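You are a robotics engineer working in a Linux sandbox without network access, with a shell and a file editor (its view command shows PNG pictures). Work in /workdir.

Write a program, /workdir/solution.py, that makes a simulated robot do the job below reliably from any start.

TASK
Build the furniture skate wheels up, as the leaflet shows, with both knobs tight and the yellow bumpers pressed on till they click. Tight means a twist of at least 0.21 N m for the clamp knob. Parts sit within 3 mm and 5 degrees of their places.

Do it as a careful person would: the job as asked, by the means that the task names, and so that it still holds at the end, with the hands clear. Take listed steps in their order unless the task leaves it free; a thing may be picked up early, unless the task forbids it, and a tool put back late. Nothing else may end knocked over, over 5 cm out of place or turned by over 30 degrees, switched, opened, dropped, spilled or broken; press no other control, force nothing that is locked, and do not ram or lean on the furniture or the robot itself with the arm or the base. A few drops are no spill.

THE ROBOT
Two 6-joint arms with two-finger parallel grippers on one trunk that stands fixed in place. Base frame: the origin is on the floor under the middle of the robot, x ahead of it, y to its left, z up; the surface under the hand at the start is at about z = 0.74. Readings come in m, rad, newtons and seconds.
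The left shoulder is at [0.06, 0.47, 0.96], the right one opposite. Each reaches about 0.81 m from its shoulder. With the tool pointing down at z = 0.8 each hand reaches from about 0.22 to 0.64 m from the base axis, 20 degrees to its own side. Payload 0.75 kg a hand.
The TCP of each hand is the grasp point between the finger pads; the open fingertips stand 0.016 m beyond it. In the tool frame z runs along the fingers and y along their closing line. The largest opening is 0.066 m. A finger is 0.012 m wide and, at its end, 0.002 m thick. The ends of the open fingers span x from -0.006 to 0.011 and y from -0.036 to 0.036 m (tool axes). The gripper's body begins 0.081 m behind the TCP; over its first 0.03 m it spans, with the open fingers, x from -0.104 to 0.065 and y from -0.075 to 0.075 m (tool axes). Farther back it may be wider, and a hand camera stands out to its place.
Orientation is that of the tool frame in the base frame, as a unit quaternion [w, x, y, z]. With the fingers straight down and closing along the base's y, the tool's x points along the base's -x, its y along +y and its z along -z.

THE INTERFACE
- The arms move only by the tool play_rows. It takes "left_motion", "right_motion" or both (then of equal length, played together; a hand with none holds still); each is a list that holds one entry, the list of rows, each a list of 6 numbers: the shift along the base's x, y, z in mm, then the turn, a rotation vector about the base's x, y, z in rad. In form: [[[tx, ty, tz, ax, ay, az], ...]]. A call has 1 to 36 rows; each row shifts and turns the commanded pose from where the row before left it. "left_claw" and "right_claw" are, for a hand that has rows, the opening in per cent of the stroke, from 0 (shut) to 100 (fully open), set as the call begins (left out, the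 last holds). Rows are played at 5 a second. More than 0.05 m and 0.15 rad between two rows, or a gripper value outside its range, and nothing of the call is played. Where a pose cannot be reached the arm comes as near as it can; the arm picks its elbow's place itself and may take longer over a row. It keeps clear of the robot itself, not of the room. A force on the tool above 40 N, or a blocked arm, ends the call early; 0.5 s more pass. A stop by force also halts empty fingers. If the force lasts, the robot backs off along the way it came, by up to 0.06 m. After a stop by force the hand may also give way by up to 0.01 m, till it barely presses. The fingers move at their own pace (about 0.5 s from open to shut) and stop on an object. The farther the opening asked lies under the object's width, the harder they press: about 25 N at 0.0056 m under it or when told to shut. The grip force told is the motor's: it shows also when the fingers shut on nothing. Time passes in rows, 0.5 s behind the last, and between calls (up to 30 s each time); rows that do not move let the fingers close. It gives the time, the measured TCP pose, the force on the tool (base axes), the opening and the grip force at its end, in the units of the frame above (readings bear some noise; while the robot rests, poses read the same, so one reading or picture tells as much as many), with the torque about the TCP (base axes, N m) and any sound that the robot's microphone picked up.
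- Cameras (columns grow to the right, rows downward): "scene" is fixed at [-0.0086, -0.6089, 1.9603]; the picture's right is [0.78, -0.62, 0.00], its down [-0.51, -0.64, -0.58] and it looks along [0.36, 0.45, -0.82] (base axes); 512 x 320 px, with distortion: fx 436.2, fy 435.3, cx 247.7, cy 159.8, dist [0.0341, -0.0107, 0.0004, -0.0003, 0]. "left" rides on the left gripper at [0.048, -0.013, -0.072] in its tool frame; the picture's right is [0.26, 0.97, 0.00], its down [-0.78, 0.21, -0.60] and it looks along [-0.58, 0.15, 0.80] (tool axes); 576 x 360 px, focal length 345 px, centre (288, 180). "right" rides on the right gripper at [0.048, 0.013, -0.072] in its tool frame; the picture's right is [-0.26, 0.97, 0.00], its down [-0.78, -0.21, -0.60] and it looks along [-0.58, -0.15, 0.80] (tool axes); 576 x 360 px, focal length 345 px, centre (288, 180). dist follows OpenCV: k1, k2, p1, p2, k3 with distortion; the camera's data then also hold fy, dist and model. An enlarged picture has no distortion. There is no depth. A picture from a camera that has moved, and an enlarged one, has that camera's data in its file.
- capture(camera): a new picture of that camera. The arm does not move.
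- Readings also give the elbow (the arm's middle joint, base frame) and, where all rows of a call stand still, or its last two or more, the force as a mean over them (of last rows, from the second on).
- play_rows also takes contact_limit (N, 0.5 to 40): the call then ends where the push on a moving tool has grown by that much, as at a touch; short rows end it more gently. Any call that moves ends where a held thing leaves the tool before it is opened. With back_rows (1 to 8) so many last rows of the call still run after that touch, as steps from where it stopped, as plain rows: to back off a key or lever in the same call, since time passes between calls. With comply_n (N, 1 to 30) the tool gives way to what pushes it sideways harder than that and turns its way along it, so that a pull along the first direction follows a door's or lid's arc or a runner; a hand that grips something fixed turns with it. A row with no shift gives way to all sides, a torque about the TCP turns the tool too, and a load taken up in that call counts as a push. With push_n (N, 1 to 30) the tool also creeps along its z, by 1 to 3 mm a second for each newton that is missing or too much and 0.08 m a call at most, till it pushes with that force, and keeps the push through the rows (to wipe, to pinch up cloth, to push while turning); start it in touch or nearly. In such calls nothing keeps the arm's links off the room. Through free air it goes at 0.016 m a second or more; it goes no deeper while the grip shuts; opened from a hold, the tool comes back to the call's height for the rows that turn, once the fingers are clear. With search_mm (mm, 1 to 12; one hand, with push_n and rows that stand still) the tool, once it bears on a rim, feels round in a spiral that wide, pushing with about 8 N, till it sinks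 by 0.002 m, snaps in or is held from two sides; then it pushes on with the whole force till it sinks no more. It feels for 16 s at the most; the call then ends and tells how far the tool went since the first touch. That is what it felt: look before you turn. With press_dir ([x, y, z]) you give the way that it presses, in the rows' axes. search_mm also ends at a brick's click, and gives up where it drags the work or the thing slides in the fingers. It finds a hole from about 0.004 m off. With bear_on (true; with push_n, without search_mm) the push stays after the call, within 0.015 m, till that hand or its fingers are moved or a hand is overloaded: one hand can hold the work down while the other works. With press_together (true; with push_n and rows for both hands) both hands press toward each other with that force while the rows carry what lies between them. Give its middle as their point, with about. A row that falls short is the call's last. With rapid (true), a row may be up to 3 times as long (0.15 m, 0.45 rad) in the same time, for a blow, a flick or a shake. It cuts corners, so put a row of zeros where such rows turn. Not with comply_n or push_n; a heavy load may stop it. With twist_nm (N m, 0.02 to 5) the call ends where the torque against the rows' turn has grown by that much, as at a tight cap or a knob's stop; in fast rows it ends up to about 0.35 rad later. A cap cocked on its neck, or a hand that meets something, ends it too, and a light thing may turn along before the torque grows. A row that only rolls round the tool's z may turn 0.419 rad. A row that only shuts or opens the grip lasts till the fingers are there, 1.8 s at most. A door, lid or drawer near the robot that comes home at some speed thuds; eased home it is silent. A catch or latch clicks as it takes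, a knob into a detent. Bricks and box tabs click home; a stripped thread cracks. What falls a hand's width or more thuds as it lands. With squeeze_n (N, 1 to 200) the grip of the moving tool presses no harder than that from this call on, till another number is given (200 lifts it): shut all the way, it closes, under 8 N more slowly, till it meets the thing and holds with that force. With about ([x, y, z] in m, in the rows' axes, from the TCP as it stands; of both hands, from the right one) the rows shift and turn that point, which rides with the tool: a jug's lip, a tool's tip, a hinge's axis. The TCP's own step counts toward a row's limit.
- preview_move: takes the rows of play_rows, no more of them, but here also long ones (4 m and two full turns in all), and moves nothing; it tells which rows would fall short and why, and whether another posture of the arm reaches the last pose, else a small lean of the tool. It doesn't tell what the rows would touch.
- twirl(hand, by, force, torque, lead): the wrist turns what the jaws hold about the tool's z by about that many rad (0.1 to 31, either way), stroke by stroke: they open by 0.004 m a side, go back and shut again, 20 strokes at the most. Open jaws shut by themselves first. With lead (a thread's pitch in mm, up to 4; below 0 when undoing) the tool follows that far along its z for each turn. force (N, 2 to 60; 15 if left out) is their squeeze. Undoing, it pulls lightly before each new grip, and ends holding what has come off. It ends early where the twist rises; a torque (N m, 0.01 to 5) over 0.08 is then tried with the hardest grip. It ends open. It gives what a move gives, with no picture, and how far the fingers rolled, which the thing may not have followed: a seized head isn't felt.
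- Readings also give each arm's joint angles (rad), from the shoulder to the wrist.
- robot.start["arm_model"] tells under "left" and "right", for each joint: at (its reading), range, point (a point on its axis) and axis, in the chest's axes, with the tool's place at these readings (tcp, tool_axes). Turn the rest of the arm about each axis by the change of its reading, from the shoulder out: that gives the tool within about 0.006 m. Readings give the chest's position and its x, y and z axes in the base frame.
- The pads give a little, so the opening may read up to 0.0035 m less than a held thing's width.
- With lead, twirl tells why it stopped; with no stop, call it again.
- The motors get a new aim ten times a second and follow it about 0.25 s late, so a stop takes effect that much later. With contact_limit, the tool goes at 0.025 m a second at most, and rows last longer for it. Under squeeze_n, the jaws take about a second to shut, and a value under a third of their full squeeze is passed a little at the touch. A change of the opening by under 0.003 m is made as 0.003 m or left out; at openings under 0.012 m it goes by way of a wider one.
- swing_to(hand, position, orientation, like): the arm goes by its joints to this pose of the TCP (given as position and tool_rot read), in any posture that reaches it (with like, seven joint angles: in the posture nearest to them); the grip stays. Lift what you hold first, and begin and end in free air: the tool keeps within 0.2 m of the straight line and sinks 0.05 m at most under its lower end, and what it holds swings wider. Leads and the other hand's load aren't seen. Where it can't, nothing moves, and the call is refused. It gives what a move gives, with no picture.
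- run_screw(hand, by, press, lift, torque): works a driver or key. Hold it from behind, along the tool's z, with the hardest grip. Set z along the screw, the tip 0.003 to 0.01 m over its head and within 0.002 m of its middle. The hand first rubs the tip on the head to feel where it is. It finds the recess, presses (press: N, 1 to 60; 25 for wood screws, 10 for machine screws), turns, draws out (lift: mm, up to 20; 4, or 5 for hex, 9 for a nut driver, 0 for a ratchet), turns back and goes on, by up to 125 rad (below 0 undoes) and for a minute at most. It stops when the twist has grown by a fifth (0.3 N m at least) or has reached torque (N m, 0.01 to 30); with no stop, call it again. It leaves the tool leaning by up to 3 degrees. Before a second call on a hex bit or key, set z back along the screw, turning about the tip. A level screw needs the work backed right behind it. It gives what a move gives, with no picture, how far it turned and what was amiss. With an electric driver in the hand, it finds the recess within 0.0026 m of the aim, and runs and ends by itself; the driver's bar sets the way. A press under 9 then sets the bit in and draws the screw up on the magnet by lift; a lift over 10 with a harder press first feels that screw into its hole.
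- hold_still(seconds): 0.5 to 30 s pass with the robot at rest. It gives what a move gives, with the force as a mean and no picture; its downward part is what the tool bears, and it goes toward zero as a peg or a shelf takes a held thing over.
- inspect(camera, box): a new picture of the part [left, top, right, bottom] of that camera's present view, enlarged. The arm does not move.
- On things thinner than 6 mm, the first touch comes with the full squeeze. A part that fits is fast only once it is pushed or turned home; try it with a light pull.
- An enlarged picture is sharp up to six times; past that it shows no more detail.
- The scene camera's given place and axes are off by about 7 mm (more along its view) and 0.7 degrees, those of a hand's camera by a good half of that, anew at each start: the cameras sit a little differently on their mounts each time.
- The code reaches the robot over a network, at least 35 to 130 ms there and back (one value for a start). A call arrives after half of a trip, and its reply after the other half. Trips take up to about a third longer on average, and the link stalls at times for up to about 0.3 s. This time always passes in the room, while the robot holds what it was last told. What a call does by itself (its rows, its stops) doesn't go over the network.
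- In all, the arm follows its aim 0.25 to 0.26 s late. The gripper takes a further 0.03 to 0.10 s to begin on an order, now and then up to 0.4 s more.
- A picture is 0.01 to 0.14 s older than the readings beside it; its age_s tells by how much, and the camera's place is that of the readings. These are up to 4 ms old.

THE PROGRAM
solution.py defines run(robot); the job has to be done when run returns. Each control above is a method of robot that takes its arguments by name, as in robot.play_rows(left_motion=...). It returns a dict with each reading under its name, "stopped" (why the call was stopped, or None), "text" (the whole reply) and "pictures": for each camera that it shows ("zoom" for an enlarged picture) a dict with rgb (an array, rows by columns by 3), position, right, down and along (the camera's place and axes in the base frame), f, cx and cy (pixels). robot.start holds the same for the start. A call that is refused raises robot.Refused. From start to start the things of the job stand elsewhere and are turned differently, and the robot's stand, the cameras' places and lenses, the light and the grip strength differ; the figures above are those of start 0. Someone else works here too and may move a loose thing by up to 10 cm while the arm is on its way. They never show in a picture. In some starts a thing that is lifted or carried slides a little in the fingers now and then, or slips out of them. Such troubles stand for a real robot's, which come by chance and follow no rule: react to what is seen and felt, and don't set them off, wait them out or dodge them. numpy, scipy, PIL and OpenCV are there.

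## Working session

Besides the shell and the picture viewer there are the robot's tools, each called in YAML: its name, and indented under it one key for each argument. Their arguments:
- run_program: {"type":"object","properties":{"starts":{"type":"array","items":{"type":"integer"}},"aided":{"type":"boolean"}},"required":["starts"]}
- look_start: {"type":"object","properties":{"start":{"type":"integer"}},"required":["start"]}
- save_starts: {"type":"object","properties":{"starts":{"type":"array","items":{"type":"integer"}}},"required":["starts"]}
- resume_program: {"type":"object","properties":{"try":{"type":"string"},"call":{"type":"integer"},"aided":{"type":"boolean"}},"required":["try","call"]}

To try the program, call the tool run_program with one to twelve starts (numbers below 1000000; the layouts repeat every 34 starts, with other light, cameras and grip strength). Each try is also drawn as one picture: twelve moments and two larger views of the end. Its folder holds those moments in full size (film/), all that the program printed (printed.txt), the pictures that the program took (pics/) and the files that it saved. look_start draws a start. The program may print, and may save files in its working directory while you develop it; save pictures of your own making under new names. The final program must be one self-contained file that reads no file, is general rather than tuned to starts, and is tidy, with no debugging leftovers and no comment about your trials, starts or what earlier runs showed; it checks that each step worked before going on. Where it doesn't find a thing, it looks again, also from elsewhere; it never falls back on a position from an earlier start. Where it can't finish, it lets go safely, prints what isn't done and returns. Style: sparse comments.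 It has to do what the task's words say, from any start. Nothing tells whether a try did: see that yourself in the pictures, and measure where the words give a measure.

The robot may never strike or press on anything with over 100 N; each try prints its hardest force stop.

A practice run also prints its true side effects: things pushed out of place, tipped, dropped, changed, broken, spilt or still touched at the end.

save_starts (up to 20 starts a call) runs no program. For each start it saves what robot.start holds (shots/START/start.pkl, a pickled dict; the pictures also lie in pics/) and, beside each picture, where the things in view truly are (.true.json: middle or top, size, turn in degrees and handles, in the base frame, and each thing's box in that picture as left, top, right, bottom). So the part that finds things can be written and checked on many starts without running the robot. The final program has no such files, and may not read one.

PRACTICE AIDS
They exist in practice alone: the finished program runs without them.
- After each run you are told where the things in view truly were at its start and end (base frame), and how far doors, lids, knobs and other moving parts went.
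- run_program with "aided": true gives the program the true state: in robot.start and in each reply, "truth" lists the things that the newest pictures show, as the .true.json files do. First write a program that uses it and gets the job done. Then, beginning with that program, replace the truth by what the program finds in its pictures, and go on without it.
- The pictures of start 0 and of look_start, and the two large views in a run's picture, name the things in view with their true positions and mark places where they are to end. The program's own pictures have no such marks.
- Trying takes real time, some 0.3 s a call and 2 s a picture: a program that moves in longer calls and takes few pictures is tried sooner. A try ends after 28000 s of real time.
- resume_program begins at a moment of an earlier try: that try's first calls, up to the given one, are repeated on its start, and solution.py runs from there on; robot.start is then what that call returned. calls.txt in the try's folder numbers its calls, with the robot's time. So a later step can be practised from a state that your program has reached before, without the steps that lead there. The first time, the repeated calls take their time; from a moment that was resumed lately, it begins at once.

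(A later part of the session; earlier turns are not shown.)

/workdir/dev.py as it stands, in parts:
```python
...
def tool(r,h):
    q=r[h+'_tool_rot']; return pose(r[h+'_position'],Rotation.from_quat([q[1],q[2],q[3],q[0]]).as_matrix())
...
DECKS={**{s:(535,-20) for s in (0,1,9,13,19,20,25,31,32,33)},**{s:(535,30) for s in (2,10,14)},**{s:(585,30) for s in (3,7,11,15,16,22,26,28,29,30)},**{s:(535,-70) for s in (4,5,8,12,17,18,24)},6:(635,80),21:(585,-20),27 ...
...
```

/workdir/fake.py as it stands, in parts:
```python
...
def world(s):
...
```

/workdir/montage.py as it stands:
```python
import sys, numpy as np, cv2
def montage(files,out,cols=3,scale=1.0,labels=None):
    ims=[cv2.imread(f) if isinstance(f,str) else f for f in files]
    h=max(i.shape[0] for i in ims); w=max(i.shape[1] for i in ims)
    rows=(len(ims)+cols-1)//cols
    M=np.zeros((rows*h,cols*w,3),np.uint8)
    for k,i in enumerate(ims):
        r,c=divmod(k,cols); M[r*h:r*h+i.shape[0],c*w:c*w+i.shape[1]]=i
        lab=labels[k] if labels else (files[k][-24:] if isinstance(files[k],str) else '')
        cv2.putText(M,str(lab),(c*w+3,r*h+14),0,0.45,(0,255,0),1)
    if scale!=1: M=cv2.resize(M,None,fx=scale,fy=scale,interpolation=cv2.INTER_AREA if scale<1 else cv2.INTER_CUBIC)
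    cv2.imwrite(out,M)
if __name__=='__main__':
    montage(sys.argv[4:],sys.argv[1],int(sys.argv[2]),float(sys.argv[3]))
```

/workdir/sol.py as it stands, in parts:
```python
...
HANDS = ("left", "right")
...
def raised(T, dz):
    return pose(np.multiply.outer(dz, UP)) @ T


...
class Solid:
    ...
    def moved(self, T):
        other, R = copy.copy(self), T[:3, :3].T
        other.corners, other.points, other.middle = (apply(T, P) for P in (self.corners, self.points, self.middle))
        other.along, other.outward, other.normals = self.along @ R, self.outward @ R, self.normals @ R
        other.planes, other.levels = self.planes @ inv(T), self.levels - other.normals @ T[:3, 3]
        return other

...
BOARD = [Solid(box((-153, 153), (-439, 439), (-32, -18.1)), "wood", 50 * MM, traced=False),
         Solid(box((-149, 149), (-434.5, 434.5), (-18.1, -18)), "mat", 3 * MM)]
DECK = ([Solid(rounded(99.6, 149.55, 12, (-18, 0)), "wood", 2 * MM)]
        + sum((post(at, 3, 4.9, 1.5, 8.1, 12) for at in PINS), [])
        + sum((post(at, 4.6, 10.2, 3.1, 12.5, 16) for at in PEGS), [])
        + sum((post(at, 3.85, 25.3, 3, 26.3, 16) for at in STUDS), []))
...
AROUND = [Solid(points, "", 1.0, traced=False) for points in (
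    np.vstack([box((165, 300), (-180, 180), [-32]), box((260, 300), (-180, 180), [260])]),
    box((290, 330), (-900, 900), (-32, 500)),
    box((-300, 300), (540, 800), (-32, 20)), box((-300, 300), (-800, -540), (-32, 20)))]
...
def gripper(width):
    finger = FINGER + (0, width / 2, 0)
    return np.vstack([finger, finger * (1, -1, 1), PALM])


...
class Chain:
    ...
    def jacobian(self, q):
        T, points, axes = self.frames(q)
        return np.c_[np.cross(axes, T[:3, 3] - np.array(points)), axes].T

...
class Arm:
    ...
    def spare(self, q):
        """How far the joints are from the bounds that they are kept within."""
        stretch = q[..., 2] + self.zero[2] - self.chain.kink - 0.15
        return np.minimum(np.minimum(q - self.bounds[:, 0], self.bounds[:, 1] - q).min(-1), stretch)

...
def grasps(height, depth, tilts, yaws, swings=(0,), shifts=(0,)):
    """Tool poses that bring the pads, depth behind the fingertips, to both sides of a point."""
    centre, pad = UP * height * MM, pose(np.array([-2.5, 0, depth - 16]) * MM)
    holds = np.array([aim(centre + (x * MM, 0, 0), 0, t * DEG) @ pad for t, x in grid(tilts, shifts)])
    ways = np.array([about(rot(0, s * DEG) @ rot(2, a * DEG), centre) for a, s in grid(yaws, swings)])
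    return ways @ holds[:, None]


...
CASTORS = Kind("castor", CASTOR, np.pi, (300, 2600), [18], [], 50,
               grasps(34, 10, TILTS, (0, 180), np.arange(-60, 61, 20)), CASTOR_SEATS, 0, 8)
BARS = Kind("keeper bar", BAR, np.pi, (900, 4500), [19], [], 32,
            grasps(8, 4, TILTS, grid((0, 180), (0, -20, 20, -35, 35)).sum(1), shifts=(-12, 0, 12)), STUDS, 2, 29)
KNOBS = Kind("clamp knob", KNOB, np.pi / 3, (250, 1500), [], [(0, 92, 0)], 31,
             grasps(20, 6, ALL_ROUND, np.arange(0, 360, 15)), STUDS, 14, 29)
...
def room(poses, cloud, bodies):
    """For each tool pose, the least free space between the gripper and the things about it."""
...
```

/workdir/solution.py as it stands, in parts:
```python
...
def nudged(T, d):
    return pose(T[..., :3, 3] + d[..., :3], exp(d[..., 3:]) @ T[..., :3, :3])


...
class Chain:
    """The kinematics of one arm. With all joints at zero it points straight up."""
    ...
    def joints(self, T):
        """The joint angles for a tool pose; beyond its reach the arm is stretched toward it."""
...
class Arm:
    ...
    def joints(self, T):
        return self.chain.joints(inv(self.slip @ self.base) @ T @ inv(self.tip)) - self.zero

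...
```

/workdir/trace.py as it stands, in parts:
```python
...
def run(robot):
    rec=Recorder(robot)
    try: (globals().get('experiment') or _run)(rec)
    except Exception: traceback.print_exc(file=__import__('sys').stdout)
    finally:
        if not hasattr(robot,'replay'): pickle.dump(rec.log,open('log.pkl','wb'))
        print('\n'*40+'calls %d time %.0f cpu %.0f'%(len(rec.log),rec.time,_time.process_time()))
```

```bash
cd /workdir && head -105 runs/009_start1/printed.txt | cut -c1-190
```

```text
  4  12.4 look left share 0.79 n 341 x [7.1 3.1 5.1 -0.6 -0.4 -3.4] sd [1.2 0.5 0.3 0.1 0.2 0.1]
  6  16.5 look left share 0.85 n 174 x [1.9 2.1 0.6 -0.3 0.2 -0.4] sd [1.4 1.1 0.6 0.2 0.3 0.1]
  6  16.5   found castor sc 0.98 n 108 shown 1.00 at [-14.4 235.1 -19.8] yaw -0 lean 0.4 x [-0.7 -0.3 -1.8 -0.0 -0.4 -0.2]
  6  16.5   found keeper bar sc 0.65 n 47 shown 0.27 at [0.9 403.4 -19.4] yaw 161 lean 0.1 x [-3.9 3.2 -1.2 0.1 -0.1 -3.7]
  6  16.5   found bumper sc 0.89 n 32 shown 0.97 at [-164.7 372.0 -27.4] yaw -7 lean 28.9 x [-1.0 0.8 -3.3 2.7 4.0 -6.2]
  6  16.5   found bumper sc 0.94 n 32 shown 0.91 at [-135.9 235.9 -18.5] yaw 5 lean 0.3 x [-0.2 0.1 -0.5 0.0 0.3 4.5]
  8  19.0 look left share 0.92 n 178 x [-0.2 -0.3 -0.4 -0.4 -0.3 -0.4] sd [1.2 1.6 0.3 0.3 0.3 0.1]
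  8  19.0   found castor sc 0.98 n 110 shown 1.00 at [-15.3 234.7 -20.0] yaw 0 lean 0.8 x [1.2 -0.4 -2.1 0.6 0.5 0.1]
  8  19.0   found castor sc 0.96 n 116 shown 1.00 at [118.2 269.8 -20.5] yaw 18 lean 0.4 x [-0.2 -0.7 -2.5 0.4 0.1 2.7]
  8  19.0   found clamp knob sc 0.84 n 30 shown 1.00 at [130.8 340.3 -19.3] yaw -19 lean 0.4 x [0.2 0.3 -1.3 -0.2 -0.4 -18.6]
 10  21.2 look left share 0.94 n 173 x [1.1 0.6 0.0 0.1 -0.3 -0.2] sd [1.6 0.7 0.5 0.2 0.3 0.1]
 10  21.2   found castor sc 0.92 n 88 shown 1.00 at [119.0 269.1 -20.4] yaw 17 lean 0.7 x [0.2 -1.7 -2.4 -0.7 0.1 17.1]
 10  21.2   found castor sc 0.48 n 35 shown 1.00 at [5.5 568.6 -32.4] yaw 38 lean 0.6 x [0.0 4.0 -0.4 -0.4 -0.4 8.2]
 10  21.2   found keeper bar sc 1.00 n 92 shown 0.52 at [27.4 393.8 -21.0] yaw 161 lean 0.2 x [0.1 -0.1 -2.8 -0.2 0.1 -3.5]
 10  21.2   found clamp knob sc 0.95 n 31 shown 1.00 at [130.6 340.7 -18.7] yaw -16 lean 0.2 x [-0.5 -0.0 -0.7 0.2 -0.0 -16.3]
 10  21.2   found bumper sc 0.94 n 24 shown 0.90 at [-165.1 370.9 -26.5] yaw -1 lean 28.4 x [-1.1 -0.5 -2.3 1.0 4.6 -0.5]
 12  23.7 look left share 0.97 n 111 x [1.2 -0.9 0.1 -0.2 -0.3 0.0] sd [1.5 1.7 1.8 0.5 0.4 0.1]
 12  23.7   found castor sc 0.92 n 76 shown 0.64 at [117.5 269.5 -20.4] yaw 18 lean 0.3 x [3.9 -9.8 -2.4 -0.1 0.2 2.6]
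 12  23.7   found keeper bar sc 0.99 n 88 shown 0.52 at [25.8 393.9 -19.8] yaw 162 lean 0.3 x [-0.3 -0.0 -1.6 0.0 -0.3 -3.4]
 12  23.7   found clamp knob sc 0.65 n 21 shown 1.00 at [130.7 340.8 -19.6] yaw 40 lean 0.4 x [0.6 0.8 -1.6 -0.4 -0.1 10.1]
 14  27.4 look left share 0.91 n 213 x [-0.8 4.8 1.6 -0.8 0.3 0.1] sd [1.3 1.1 0.7 0.2 0.3 0.1]
 14  27.4   found bumper sc 0.94 n 32 shown 0.91 at [-135.5 234.3 -18.6] yaw -4 lean 0.3 x [0.0 -0.0 -0.6 0.0 -0.3 -4.5]
 16  30.4 look left share 0.77 n 183 x [-0.4 0.4 1.6 -0.1 -0.5 0.1] sd [1.2 1.2 0.9 0.4 0.3 0.1]
 16  30.4   found castor sc 0.99 n 96 shown 1.00 at [-16.2 234.4 -20.6] yaw 0 lean 0.8 x [0.8 0.3 -2.6 0.5 0.7 0.1]
 16  30.4   found castor sc 0.47 n 52 shown 0.70 at [119.7 263.0 -20.0] yaw 17 lean 0.6 x [-0.7 4.9 -2.0 0.1 0.6 2.0]
 18  34.0 look left share 0.99 n 132 x [0.2 0.8 0.2 0.0 0.4 -0.1] sd [1.0 0.9 1.3 0.2 0.3 0.1]
 18  34.0   found castor sc 0.97 n 56 shown 1.00 at [-14.3 234.7 -19.8] yaw -1 lean 0.9 x [-0.8 -1.1 -1.8 -0.8 -0.4 -0.6]
 18  34.0   found keeper bar sc 1.00 n 72 shown 0.42 at [27.5 393.9 -19.5] yaw 161 lean 0.4 x [4.4 -0.9 -1.3 0.3 0.3 -3.5]
 18  34.0   found bumper sc 0.90 n 30 shown 0.97 at [-164.1 370.9 -26.4] yaw 3 lean 29.4 x [-0.2 -0.5 -2.3 -2.1 3.6 2.7]
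 21  44.0 look right share 0.78 n 365 x [3.7 -8.6 6.0 0.9 -0.3 3.2] sd [1.1 0.6 0.5 0.1 0.2 0.1]
 23  48.8 look right share 0.89 n 231 x [3.5 -2.4 -0.9 0.4 0.3 0.4] sd [1.1 0.9 0.5 0.2 0.2 0.1]
 23  48.8   found castor sc 0.98 n 103 shown 1.00 at [-14.6 -235.1 -19.2] yaw 0 lean 0.3 x [-0.8 0.1 -1.2 -0.2 -0.3 0.1]
 23  48.8   found keeper bar sc 1.00 n 79 shown 0.47 at [-20.5 -374.3 -19.0] yaw 163 lean 0.4 x [-1.8 0.2 -0.8 0.1 0.4 -1.9]
 23  48.8   found bumper sc 1.00 n 33 shown 1.00 at [-177.4 -313.0 -32.5] yaw 13 lean 0.5 x [-1.1 0.2 -0.5 0.1 0.5 13.4]
 23  48.8   found bumper sc 0.91 n 29 shown 0.88 at [-104.2 -225.4 -18.8] yaw -5 lean 0.2 x [0.1 -0.0 -0.8 0.2 0.1 -5.0]
 25  51.1 look right share 0.96 n 201 x [0.4 1.1 -1.0 0.0 -0.3 0.2] sd [1.2 1.5 0.4 0.3 0.3 0.1]
 25  51.1   found castor sc 0.98 n 107 shown 1.00 at [-15.3 -235.0 -19.2] yaw -0 lean 0.7 x [0.9 0.2 -1.2 -0.2 0.7 -0.1]
 25  51.1   found castor sc 0.96 n 118 shown 1.00 at [111.1 -311.8 -19.7] yaw 166 lean 0.5 x [-1.0 -0.0 -1.7 -0.5 0.2 1.4]
 25  51.1   found keeper bar sc 0.98 n 67 shown 0.38 at [-21.4 -374.3 -19.1] yaw -17 lean 0.3 x [8.1 -5.5 -0.9 -0.2 -0.3 -16.8]
 27  53.5 look right share 0.93 n 208 x [1.0 -0.5 -0.4 -0.1 -0.1 0.0] sd [1.3 0.6 0.4 0.2 0.3 0.1]
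 27  53.5   found castor sc 0.97 n 91 shown 1.00 at [111.6 -311.3 -19.3] yaw 167 lean 0.3 x [-1.0 0.6 -1.3 0.2 -0.2 1.6]
 27  53.5   found keeper bar sc 0.99 n 78 shown 0.52 at [-20.8 -373.9 -20.2] yaw 163 lean 0.3 x [0.9 0.2 -2.1 0.1 -0.2 -2.0]
 27  53.5   found clamp knob sc 0.66 n 23 shown 1.00 at [61.4 -389.2 -17.9] yaw 24 lean 0.1 x [0.2 -0.2 0.1 0.1 0.1 9.1]
 27  53.5   found bumper sc 1.00 n 21 shown 0.62 at [-104.2 -225.5 -18.1] yaw -1 lean 0.1 x [-3.2 2.5 -0.1 0.1 0.0 -0.6]
 29  56.1 look right share 0.99 n 112 x [0.9 0.2 0.1 0.0 -0.3 -0.1] sd [1.4 1.6 1.8 0.4 0.4 0.1]
 29  56.1   found castor sc 0.92 n 105 shown 1.00 at [110.6 -311.5 -20.0] yaw 166 lean 0.3 x [0.7 0.7 -2.0 0.2 0.2 16.4]
 29  56.1   found keeper bar sc 0.70 n 48 shown 0.44 at [-17.4 -375.3 -18.2] yaw 163 lean 0.2 x [-9.5 3.4 0.0 0.1 0.2 13.1]
 29  56.1   found clamp knob sc 0.77 n 25 shown 1.00 at [60.0 -388.5 -20.6] yaw 26 lean 0.9 x [-0.5 0.3 -2.6 0.5 0.7 10.5]
 31  59.9 look right share 0.94 n 229 x [-0.1 -3.9 1.4 0.8 0.3 -0.1] sd [1.2 1.1 0.6 0.2 0.3 0.1]
 31  59.9   found clamp knob sc 0.54 n 10 shown 0.89 at [-8.5 -236.5 -1.1] yaw -166 lean 92.1 x [0.7 -5.5 0.1 -0.2 -0.2 -16.1]
 31  59.9   found bumper sc 0.90 n 30 shown 1.00 at [-176.0 -312.2 -32.4] yaw -6 lean 0.6 x [-0.4 -0.1 -0.4 -0.6 0.2 -6.0]
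 31  59.9   found bumper sc 1.00 n 33 shown 0.88 at [-103.8 -224.3 -19.0] yaw -4 lean 0.4 x [0.2 0.1 -1.0 0.1 -0.4 -4.3]
 33  63.1 look right share 0.90 n 245 x [-0.2 -1.1 1.5 0.1 -0.3 0.0] sd [1.2 1.1 0.9 0.3 0.3 0.1]
 33  63.1   found castor sc 0.99 n 99 shown 1.00 at [-15.8 -234.1 -20.2] yaw -0 lean 0.7 x [1.1 -0.2 -2.2 -0.1 0.7 -0.1]
 35  66.3 look right share 1.00 n 150 x [0.1 -0.7 -0.1 -0.0 0.6 0.1] sd [1.0 0.9 1.2 0.2 0.2 0.1]
 35  66.3   found castor sc 0.97 n 52 shown 0.94 at [-14.7 -235.2 -19.0] yaw 1 lean 0.9 x [-1.9 -0.9 -1.0 0.9 -0.4 0.9]
 35  66.3   found castor sc 0.98 n 76 shown 1.00 at [113.0 -310.7 -20.2] yaw 167 lean 1.1 x [-1.9 1.4 -2.2 0.1 -1.1 16.5]
 35  66.3   found keeper bar sc 0.98 n 76 shown 0.52 at [-20.6 -374.0 -19.4] yaw 163 lean 0.5 x [-0.3 0.5 -1.2 0.1 0.5 -1.6]
 35  66.3   found clamp knob sc 0.69 n 27 shown 1.00 at [61.1 -389.2 -17.8] yaw 28 lean 0.1 x [0.4 -0.1 0.2 0.1 -0.0 -1.9]
 35  66.3   found bumper sc 0.85 n 26 shown 1.00 at [-176.0 -313.0 -32.3] yaw -6 lean 0.1 x [-0.2 0.1 -0.3 0.1 0.0 -5.7]
PART castor [-14.3 234.7 -19.8] yaw -1 lean 1
PART bumper [-164.1 370.9 -26.4] yaw 3 lean 29
PART bumper [-135.5 234.3 -18.6] yaw -4 lean 0
PART castor [119.0 269.1 -20.4] yaw 17 lean 1
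PART clamp knob [130.7 340.8 -19.6] yaw 40 lean 0
PART castor [-14.7 -235.2 -19.0] yaw 1 lean 1
PART bumper [-176.0 -313.0 -32.3] yaw -6 lean 0
PART bumper [-103.8 -224.3 -19.0] yaw -4 lean 0
PART castor [113.0 -310.7 -20.2] yaw 167 lean 1
PART clamp knob [61.1 -389.2 -17.8] yaw 28 lean 0
 35  66.3 PLAN castor [64.0 -85.0 0.0] right cost 0.5 from [113.0 -310.7 -20.2]  lean 26 q [  18   47   73  -20   39 -135] -> lean 25 q [  39   58   47  -18   57 -133]
 37  69.7 look right share 1.00 n 65 x [0.3 0.0 0.1 -0.1 -0.0 0.2] sd [0.9 1.7 1.5 0.5 0.5 0.2]
 37  69.7   refit castor sc 0.91 n 174 shown 1.00 at [111.2 -310.2 -21.4] yaw 166 lean 0.3 x [-1.0 0.8 -1.1 -0.5 1.3 -0.1]
 39  72.2   at grasp miss [0.2 0.5 -0.2 0.0 -0.0 0.2] F [-11.7, -4.1, 3.8] M [0.01, 0.22, -0.09] w 65.9 play [16.0 8.4]
 40  72.2 look right share 1.00 n 50 x [0.2 0.0 0.1 -0.0 -0.0 0.1] sd [0.5 1.8 1.6 0.5 0.6 0.1]
 40  72.2   refit castor sc 0.57 n 89 shown 1.00 at [108.8 -309.7 -22.1] yaw 166 lean 2.7 x [-1.0 0.2 -0.8 0.4 2.5 -0.0]
 41  74.0   width 0.0486
 47  81.3 look right share 0.71 n 153 x [-0.1 1.8 -1.0 -0.2 -0.3 -0.1] sd [0.2 0.2 0.2 0.1 0.2 0.1]
 47  81.3   held castor sc 0.85 n 215 shown 1.00 at [63.6 -86.4 14.3] yaw 180 lean 0.5 x [-0.4 0.2 -0.6 -0.1 0.4 -0.4]
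 47  81.3   part off [0.4 1.4 0.7 -0.1 -0.5 0.2]
 52  86.1   settled miss [1.8 -0.3 -0.6 0.3 -0.2 0.2] F [-14.7, -12.7, -1.5] M [0.08, -0.23, 0.12] w 48.6 play [20.7 8.4]
 53  86.1 look right share 0.74 n 159 x [-0.3 1.5 -1.2 -0.2 -0.1 0.0] sd [0.2 0.2 0.2 0.1 0.2 0.1]
 53  86.1   held castor sc 0.85 n 214 shown 1.00 at [62.7 -83.5 13.0] yaw 180 lean 2.5 x [-0.0 -0.0 0.0 2.5 -0.0 0.1]
 53  86.1   part off [1.3 -1.5 -1.0 -2.5 -0.1 0.2]
 57  89.8   settled miss [0.4 -0.6 -0.8 0.1 0.2 -0.2] F [21.1, 16.2, -6.2] M [0.21, -0.1, 0.05] w 48.6 play [20.9 8.4]
 58  89.8 look right share 0.73 n 154 x [1.0 0.6 -0.5 -0.0 -0.2 -0.1] sd [0.2 0.2 0.2 0.1 0.2 0.1]
 58  89.8   held castor sc 0.83 n 210 shown 1.00 at [62.6 -82.7 12.4] yaw -180 lean 1.9 x [-0.0 0.0 0.0 2.1 0.0 0.0]
 58  89.8   part off [1.4 -2.3 -0.4 -1.9 0.1 -0.3]
 63  94.3   settled miss [1.1 -1.6 2.5 0.0 -0.1 -0.5] F [-17.4, -14.7, 1.6] M [0.05, -0.19, 0.07] w 48.6 play [21.8 13.5]
 64  94.3 look right share 0.72 n 145 x [-0.1 1.5 -0.2 -0.1 -0.3 0.0] sd [0.2 0.2 0.2 0.1 0.2 0.1]
 64  94.3   held castor sc 0.84 n 212 shown 1.00 at [63.7 -83.2 9.4] yaw -180 lean 1.8 x [0.0 -0.0 0.1 1.7 0.0 0.0]
 64  94.3   part off [0.3 -1.8 2.6 -1.8 -0.2 -0.4]
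 69  99.3   settled miss [2.7 1.5 3.5 0.3 -0.2 -0.1] F [7.3, 5.5, -3.5] M [0.19, -0.01, 0.0] w 48.7 play [22.4 6.7]
 70 100.9   down miss [-0.5 0.1 0.2 0.2 0.3 -0.0] F [-19.7, -14.6, 8.4] M [0.17, -0.01, 0.05] w 48.6 play [22.4 6.7]
 71 100.9 look right share 0.57 n 139 x [0.5 1.3 -0.7 -0.1 -0.3 -0.0] sd [0.2 0.1 0.2 0.2 0.3 0.1]
 71 100.9   held castor sc 0.86 n 210 shown 1.00 at [63.7 -85.3 0.3] yaw 180 lean 0.6 x [0.0 -0.0 0.0 -0.2 0.9 -0.1]
 71 100.9   part off [0.3 0.3 -0.3 0.1 -0.6 0.1]
 74 104.8 look right share 0.75 n 261 x [-0.2 0.3 -0.8 -0.4 -0.0 -0.2] sd [0.3 0.3 0.2 0.1 0.1 0.0]
 74 104.8   refit castor sc 0.87 n 183 shown 1.00 at [64.1 -85.0 -0.6] yaw -180 lean 0.4 x [0.3 0.3 -0.9 0.0 -0.2 0.1]
 74 104.8   part off [-0.1 -0.0 0.6 0.0 -0.4 -0.1]
 74 104.8 PLAN castor [-64.0 -85.0 0.0] right cost 0.5 from [-14.7 -235.2 -19.0]  lean 20 q [  29   33   99  -18   31 -137] -> lean 20 q [  48   40   81  -20   47 -119]
 76 107.4 look right share 0.93 n 156 x [-1.0 0.9 0.6 0.1 -0.5 -0.0] sd [0.6 0.4 0.4 0.2 0.2 0.2]
 76 107.4   refit castor sc 0.88 n 128 shown 1.00 at [-15.7 -234.5 -21.2] yaw -0 lean 0.8 x [-0.3 1.3 -2.2 -0.9 1.2 -0.9]
 78 109.8   at grasp miss [0.3 0.2 -0.0 0.1 -0.1 -0.2] F [-9.0, -4.2, 2.8] M [-0.22, 0.16, 0.01] w 65.7 play [25.3 7.0]
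 79 109.8 look right share 1.00 n 37 x [0.0 0.4 0.3 0.1 0.0 -0.1] sd [1.6 1.1 1.3 0.5 0.4 0.4]
```

View /workdir/runs/009_start1/film.png

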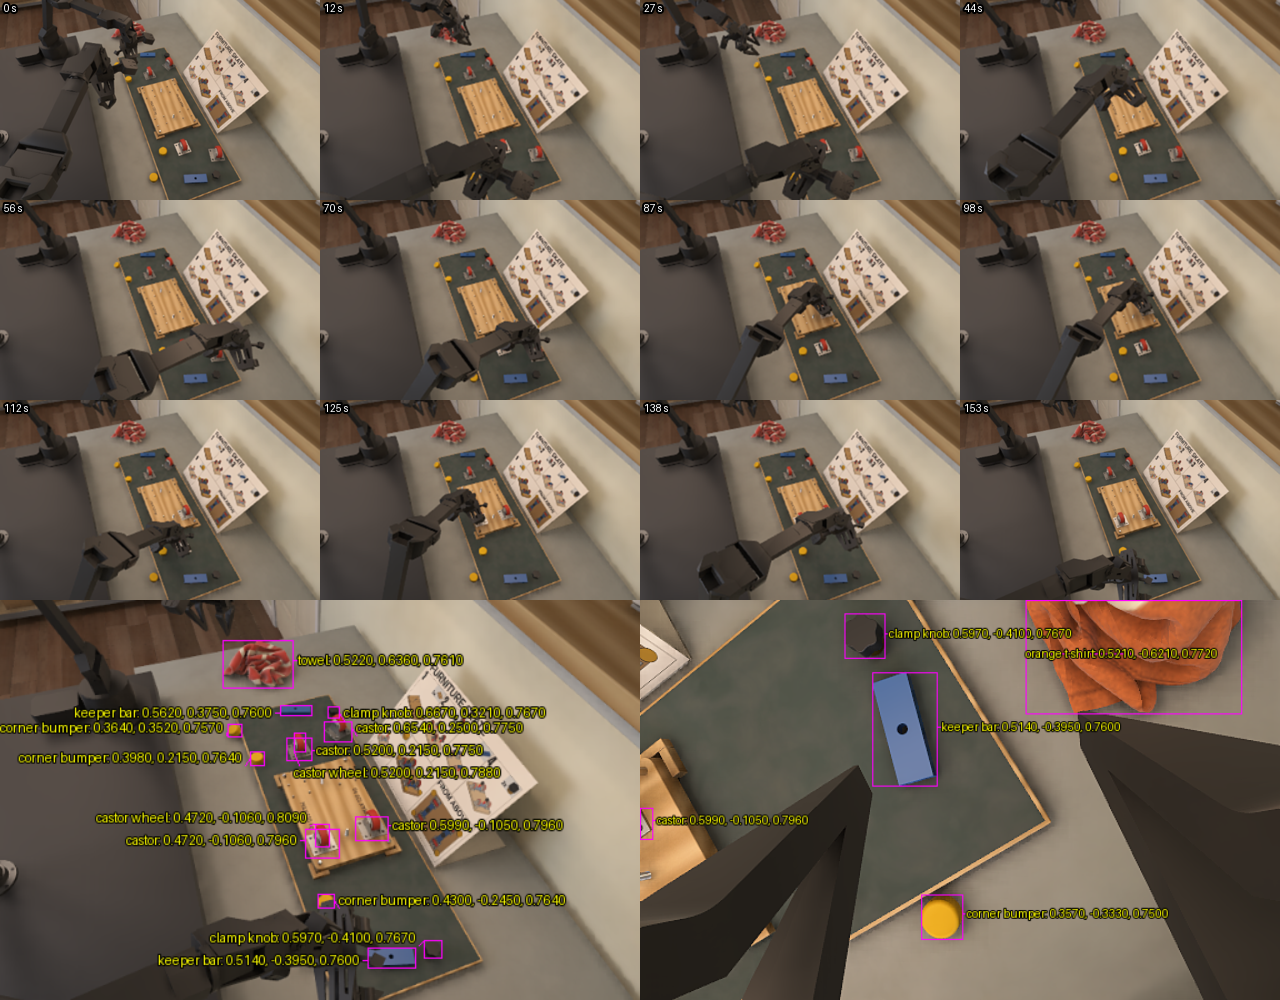

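```bash
cd /workdir && ls runs/009_start1/pics | head -8 && cat > replay.py <<'E'
"""Feeds a run's logged replies back to the program (the run's own copy, or the present one)."""
import pickle,glob,os,sys,cv2,numpy as np,types,io,contextlib
class End(BaseException): pass
def load(run):
    run=glob.glob('/workdir/runs/%s*'%run)[0]
    log=pickle.load(open(run+'/log.pkl','rb')); files={}
    for f in sorted(glob.glob(run+'/pics/*.png')): files.setdefault(os.path.basename(f)[:-4].split('_',1)[1],[]).append(f)
    for n,k,r in log:
        for cam,p in r['pictures'].items(): p['file']=files[cam].pop(0)
    return log
def filled(r): return dict(r,pictures={c:dict(p,rgb=cv2.imread(p['file'])[:,:,::-1].copy()) for c,p in r['pictures'].items()})
class Replay:
    replay=True
    class Refused(Exception): pass
    def __init__(s,log,upto=None): s.log=log; s.i=0; s.upto=upto or len(log); s.start=filled(log[0][2])
    def __getattr__(s,name):
        def call(**k):
            s.i+=1
            if s.i>=min(len(s.log),s.upto+1): raise End
            if s.log[s.i][0]!=name: print('DIVERGED at',s.i,file=sys.stderr); raise End
            return filled(s.log[s.i][2])
        return call
def play(run,hook=None,upto=None,src=None,quiet=True):
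    src=src or '/workdir/versions/%s.py'%run[:3]
    m=types.ModuleType('m'); exec(compile(open(src).read(),src,'exec'),m.__dict__)
    if hook: m.HOOK.append(lambda what,*a:hook(m,len(m._R[0].log)-1,what,*a))
    try:
        with contextlib.redirect_stdout(io.StringIO() if quiet else sys.stdout): m.run(Replay(load(run),upto))
    except End: pass
    return m
E
mkdir -p versions && cp solution.py versions/009.py && cat > t.py <<'E'
from dev import *
import replay
def commands(log,side):
    st=log[0][2]; ch=Chain(st['arm_model'][side],st['chest position']); C=tool(st,side); out=[]
    for i,(n,k,r) in enumerate(log):
        if n=='play_rows' and side+'_motion' in k:
            for row in k[side+'_motion'][0]: C=nudged(C,np.array(row)/(1000,1000,1000,1,1,1))
            out.append((i,len(k[side+'_motion'][0]),ch.joints(C),ch.joints(tool(r,side)),r))
    return out
if __name__=='__main__':
    log=replay.load('009'); prev=None
    for i,n,c,q,r in commands(log,'right'):
        if prev is not None and 36<i<104: print(i,n,'dc',((c-prev[0])*1000).round().astype(int),'dq',((q-prev[1])*1000).round().astype(int),'e',((c-q)*1000).round().astype(int))
        prev=c,q
E
python3 t.py; cp t.py jointlog.py
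```

```text
000_left.json
000_left.png
000_right.json
000_right.png
000_scene.json
000_scene.png
006_left.json
006_left.pngTraceback (most recent call last):
  File "/workdir/t.py", line 11, in <module>
    log=replay.load('009'); prev=None
  File "/workdir/replay.py", line 6, in load
    log=pickle.load(open(run+'/log.pkl','rb')); files={}
                    ~~~~^^^^^^^^^^^^^^^^^^^^^
FileNotFoundError: [Errno 2] No such file or directory: '/workdir/runs/009_start1/log.pkl'
```

```bash
cd /workdir && ls -R runs/009_start1 | head -30; ls runs/008_start11; tail -5 runs/009_start1/calls.txt | cut -c1-300; ls runs/009_start1/pics | tr '\n' ' ' | cut -c1-600
```

```text
runs/009_start1:
calls.txt
film
film.png
pics
printed.txt
solution.py

runs/009_start1/film:
00_0s.png
01_12s.png
02_27s.png
03_44s.png
04_56s.png
05_70s.png
06_87s.png
07_98s.png
08_112s.png
09_125s.png
10_138s.png
11_153s.png

runs/009_start1/pics:
000_left.json
000_left.png
000_right.json
000_right.png
000_scene.json
000_scene.png
006_left.json
calls.txt
film
film.png
log.pkl
pics
printed.txt
solution.py
113 146.8 s capture
114 149.7 s play_rows
115 149.8 s capture
116 153.1 s play_rows
117 153.2 s capture
000_left.json 000_left.png 000_right.json 000_right.png 000_scene.json 000_scene.png 006_left.json 006_left.png 008_left.json 008_left.png 011_left.json 011_left.png 013_left.json 013_left.png 015_left.json 015_left.png 018_left.json 018_left.png 020_left.json 020_left.png 023_left.json 023_left.png 027_right.json 027_right.png 029_right.json 029_right.png 032_right.json 032_right.png 034_right.json 034_right.png 037_right.json 037_right.png 039_right.json 039_right.png 042_right.json 042_right.png 044_right.json 044_right.png 047_right.json 047_right.png 050_right.json 050_right.png 059_right
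```

```bash
cd /workdir && sed -i "s/if not hasattr(robot,'replay'):/if type(robot).__name__!='Replay':/" trace.py && sed -i "s#src=src or '/workdir/versions/%s.py'%run\[:3\]#src=src or glob.glob('/workdir/runs/%s*/solution.py'%run)[0]#" replay.py && rm -rf versions && cat > t.py <<'E'
import cv2,glob,numpy as np
f=sorted(glob.glob('runs/009_start1/pics/*_right.png'))[9:]
print([x[-13:-10] for x in f])
ims=[cv2.imread(x) for x in f[:9]]
cv2.imwrite('v/m.png',np.vstack([np.hstack(ims[i:i+3]) for i in (0,3,6)]))
E
python3 t.py
```

```text
['047', '050', '059', '065', '071', '078', '086', '090', '092', '095', '104', '110', '117', '119', '123', '125', '128', '130', '132', '135', '137', '139']
```

View /workdir/v/m.png

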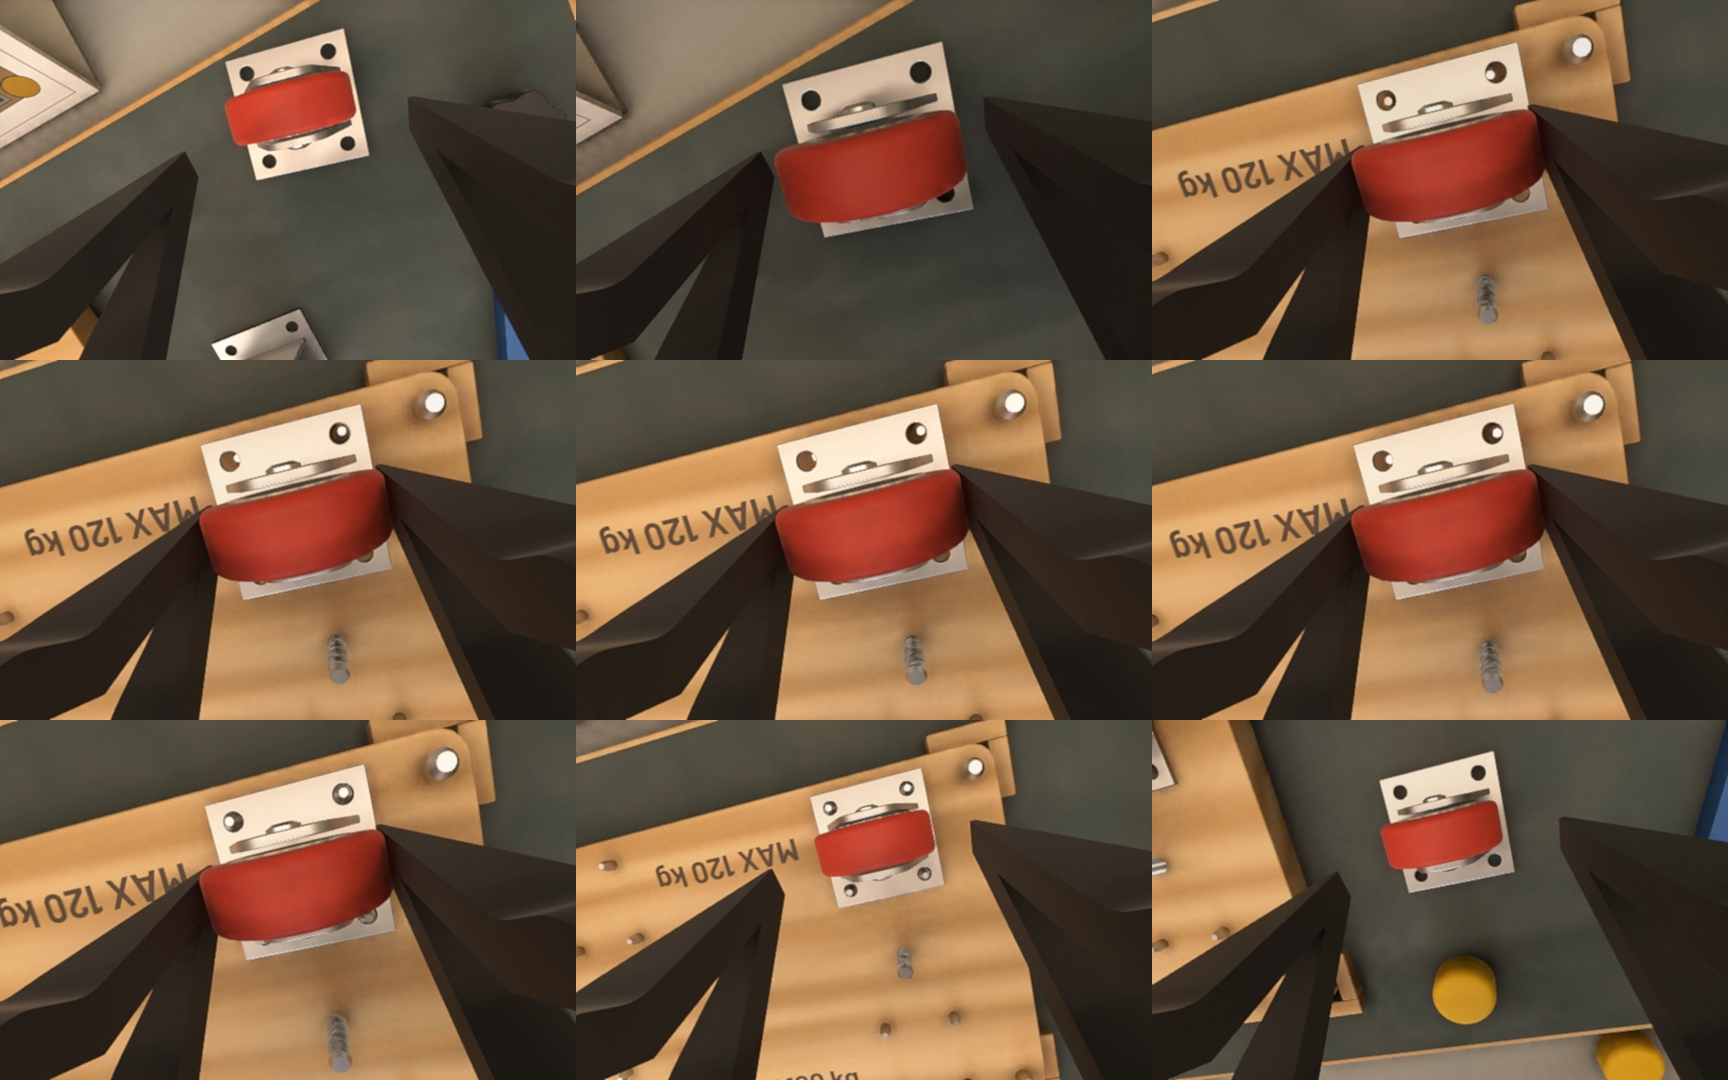

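```bash
cd /workdir && cat > t.py <<'E'
from fake import *
from jointlog import commands
for run in ('007_start4','007_start6','008_start11'):
    log=pickle.load(open(f'runs/{run}/log.pkl','rb'))
    for side in HANDS:
        st=log[0][2]; ch=Chain(st['arm_model'][side],st['chest position']); E=[];TA=[]
        for i,n,c,q,r in commands(log,side):
            if abs(c-q).max()<0.1: E.append(c-q); TA.append(ch.jacobian(q).T@np.r_[r[side+'_force'],r[side+'_wrist_torque']])
        E,TA=np.array(E),np.array(TA)
        if len(E)>8:
            print(run,side,len(E),'k',[('%.0f'%np.polyfit(E[:,j],TA[:,j],1)[0],'%.2f'%np.corrcoef(E[:,j],TA[:,j])[0,1],'%.2f'%np.polyfit(E[:,j],TA[:,j],1)[1]) for j in range(6)])
th=np.arange(-180,180,5)
for s in (0,2,3,4,21,23,6):
    job=world(s); job.parts=[]
    for k in (CASTORS,BARS):
        for seat in k.seats: job.bench=job.bench+[x.moved(seat) for x in k.solids]
    fixed=[x for x in job.bench+AROUND if x not in BOARD+DECK[:1]]
    for seat in KNOBS.seats:
      for arm in job.arms:
        out=[]
        for tilt in range(-45,61,5):
            P=seat@grasps(20,6,[tilt],th)[0]; q=arm.joints(P)
            ok=(arm.spare(q)>0)&(arm.spare(arm.joints(raised(P,.015)))>0)
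            if ok.any(): ok[ok]=room(P[ok],gripper(.042),[(fixed,np.eye(4))])>0
            best=cur=0
            for i in range(2*len(th)):
                j=i%len(th); cur=cur+1 if ok[j] and (cur==0 or abs(q[j]-q[j-1]).max()<0.5) else int(ok[j]); best=max(best,cur)
            if best>6: out.append('%d:%d'%(tilt,min(best-1,72)*5))
        if out: print(s,DECKS[s],'y%+.0f'%(seat[1,3]*1000),arm.side,' '.join(out))
E
python3 t.py
```

```text
008_start11 left 20 k [('17', '0.11', '0.17'), ('-39', '-0.63', '-0.05'), ('-142', '-0.72', '-0.46'), ('-2', '-0.27', '0.01'), ('1', '0.01', '-0.16'), ('1', '0.44', '0.03')]
0 (535, -20) y-85 right -45:40 -40:40 -35:70 -30:90 -25:165 -20:165 -15:165 -10:165 -5:165 0:35 5:75 10:75 15:75 20:75 25:70 30:60 35:40 40:40 45:40 50:30 55:30
0 (535, -20) y+85 left -45:40 -40:40 -35:65 -30:75 -25:130 -20:125 -15:110 -10:70 10:35 15:50 20:60 25:60 30:60 35:40 40:40 45:40 50:30 55:30
2 (535, 30) y-85 right -45:35 -40:40 -35:60 -30:70 -25:125 -20:115 -15:95 15:45 20:55 25:55 30:55 35:40 40:40 45:35 50:30 55:30
2 (535, 30) y+85 left -45:40 -40:40 -35:70 -30:90 -25:175 -20:175 -15:180 -10:185 -5:205 0:340 5:90 10:85 15:85 20:80 25:70 30:60 35:40 40:40 45:40 50:30 55:30
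3 (585, 30) y-85 right -40:30 -35:45 -30:50 -25:65 30:35 35:30
3 (585, 30) y+85 left -45:30 -40:40 -35:65 -30:75 -25:120 -20:110 -15:85 15:40 20:50 25:50 30:60 35:40 40:30 45:30
4 (535, -70) y-85 right -45:40 -40:40 -35:70 -30:90 -25:205 -20:215 -15:235 -10:280 -5:340 0:340 5:340 10:125 15:110 20:100 25:65 30:60 35:40 40:40 45:40 50:30 55:30
4 (535, -70) y+85 left -45:30 -40:30 -35:45 -30:50 -25:85 -20:55 25:35 30:35 35:30 40:30 45:30
4 (535, -70) y+85 right -35:30 -30:35 -25:40
21 (585, -20) y-85 right -45:30 -40:40 -35:60 -30:70 -25:110 -20:100 -15:70 15:30 20:40 25:55 30:55 35:40 40:30 45:30
21 (585, -20) y+85 left -40:35 -35:45 -30:50 -25:75 -20:35 25:30 30:40 35:35
23 (535, -120) y-85 right -45:40 -40:40 -35:70 -30:90 -25:250 -20:275 -15:340 -10:340 -5:340 0:340 5:340 10:340 15:155 20:125 25:65 30:55 35:40 40:40 45:40 50:30 55:30
23 (535, -120) y+85 right -45:35 -40:40 -35:50 -30:60 -25:105 -20:85 -15:45 20:40 25:45 30:45 35:35
6 (635, 80) y+85 left -40:40 -35:65 -30:70 -25:95 -20:75 20:35 25:40 30:45 35:40
```

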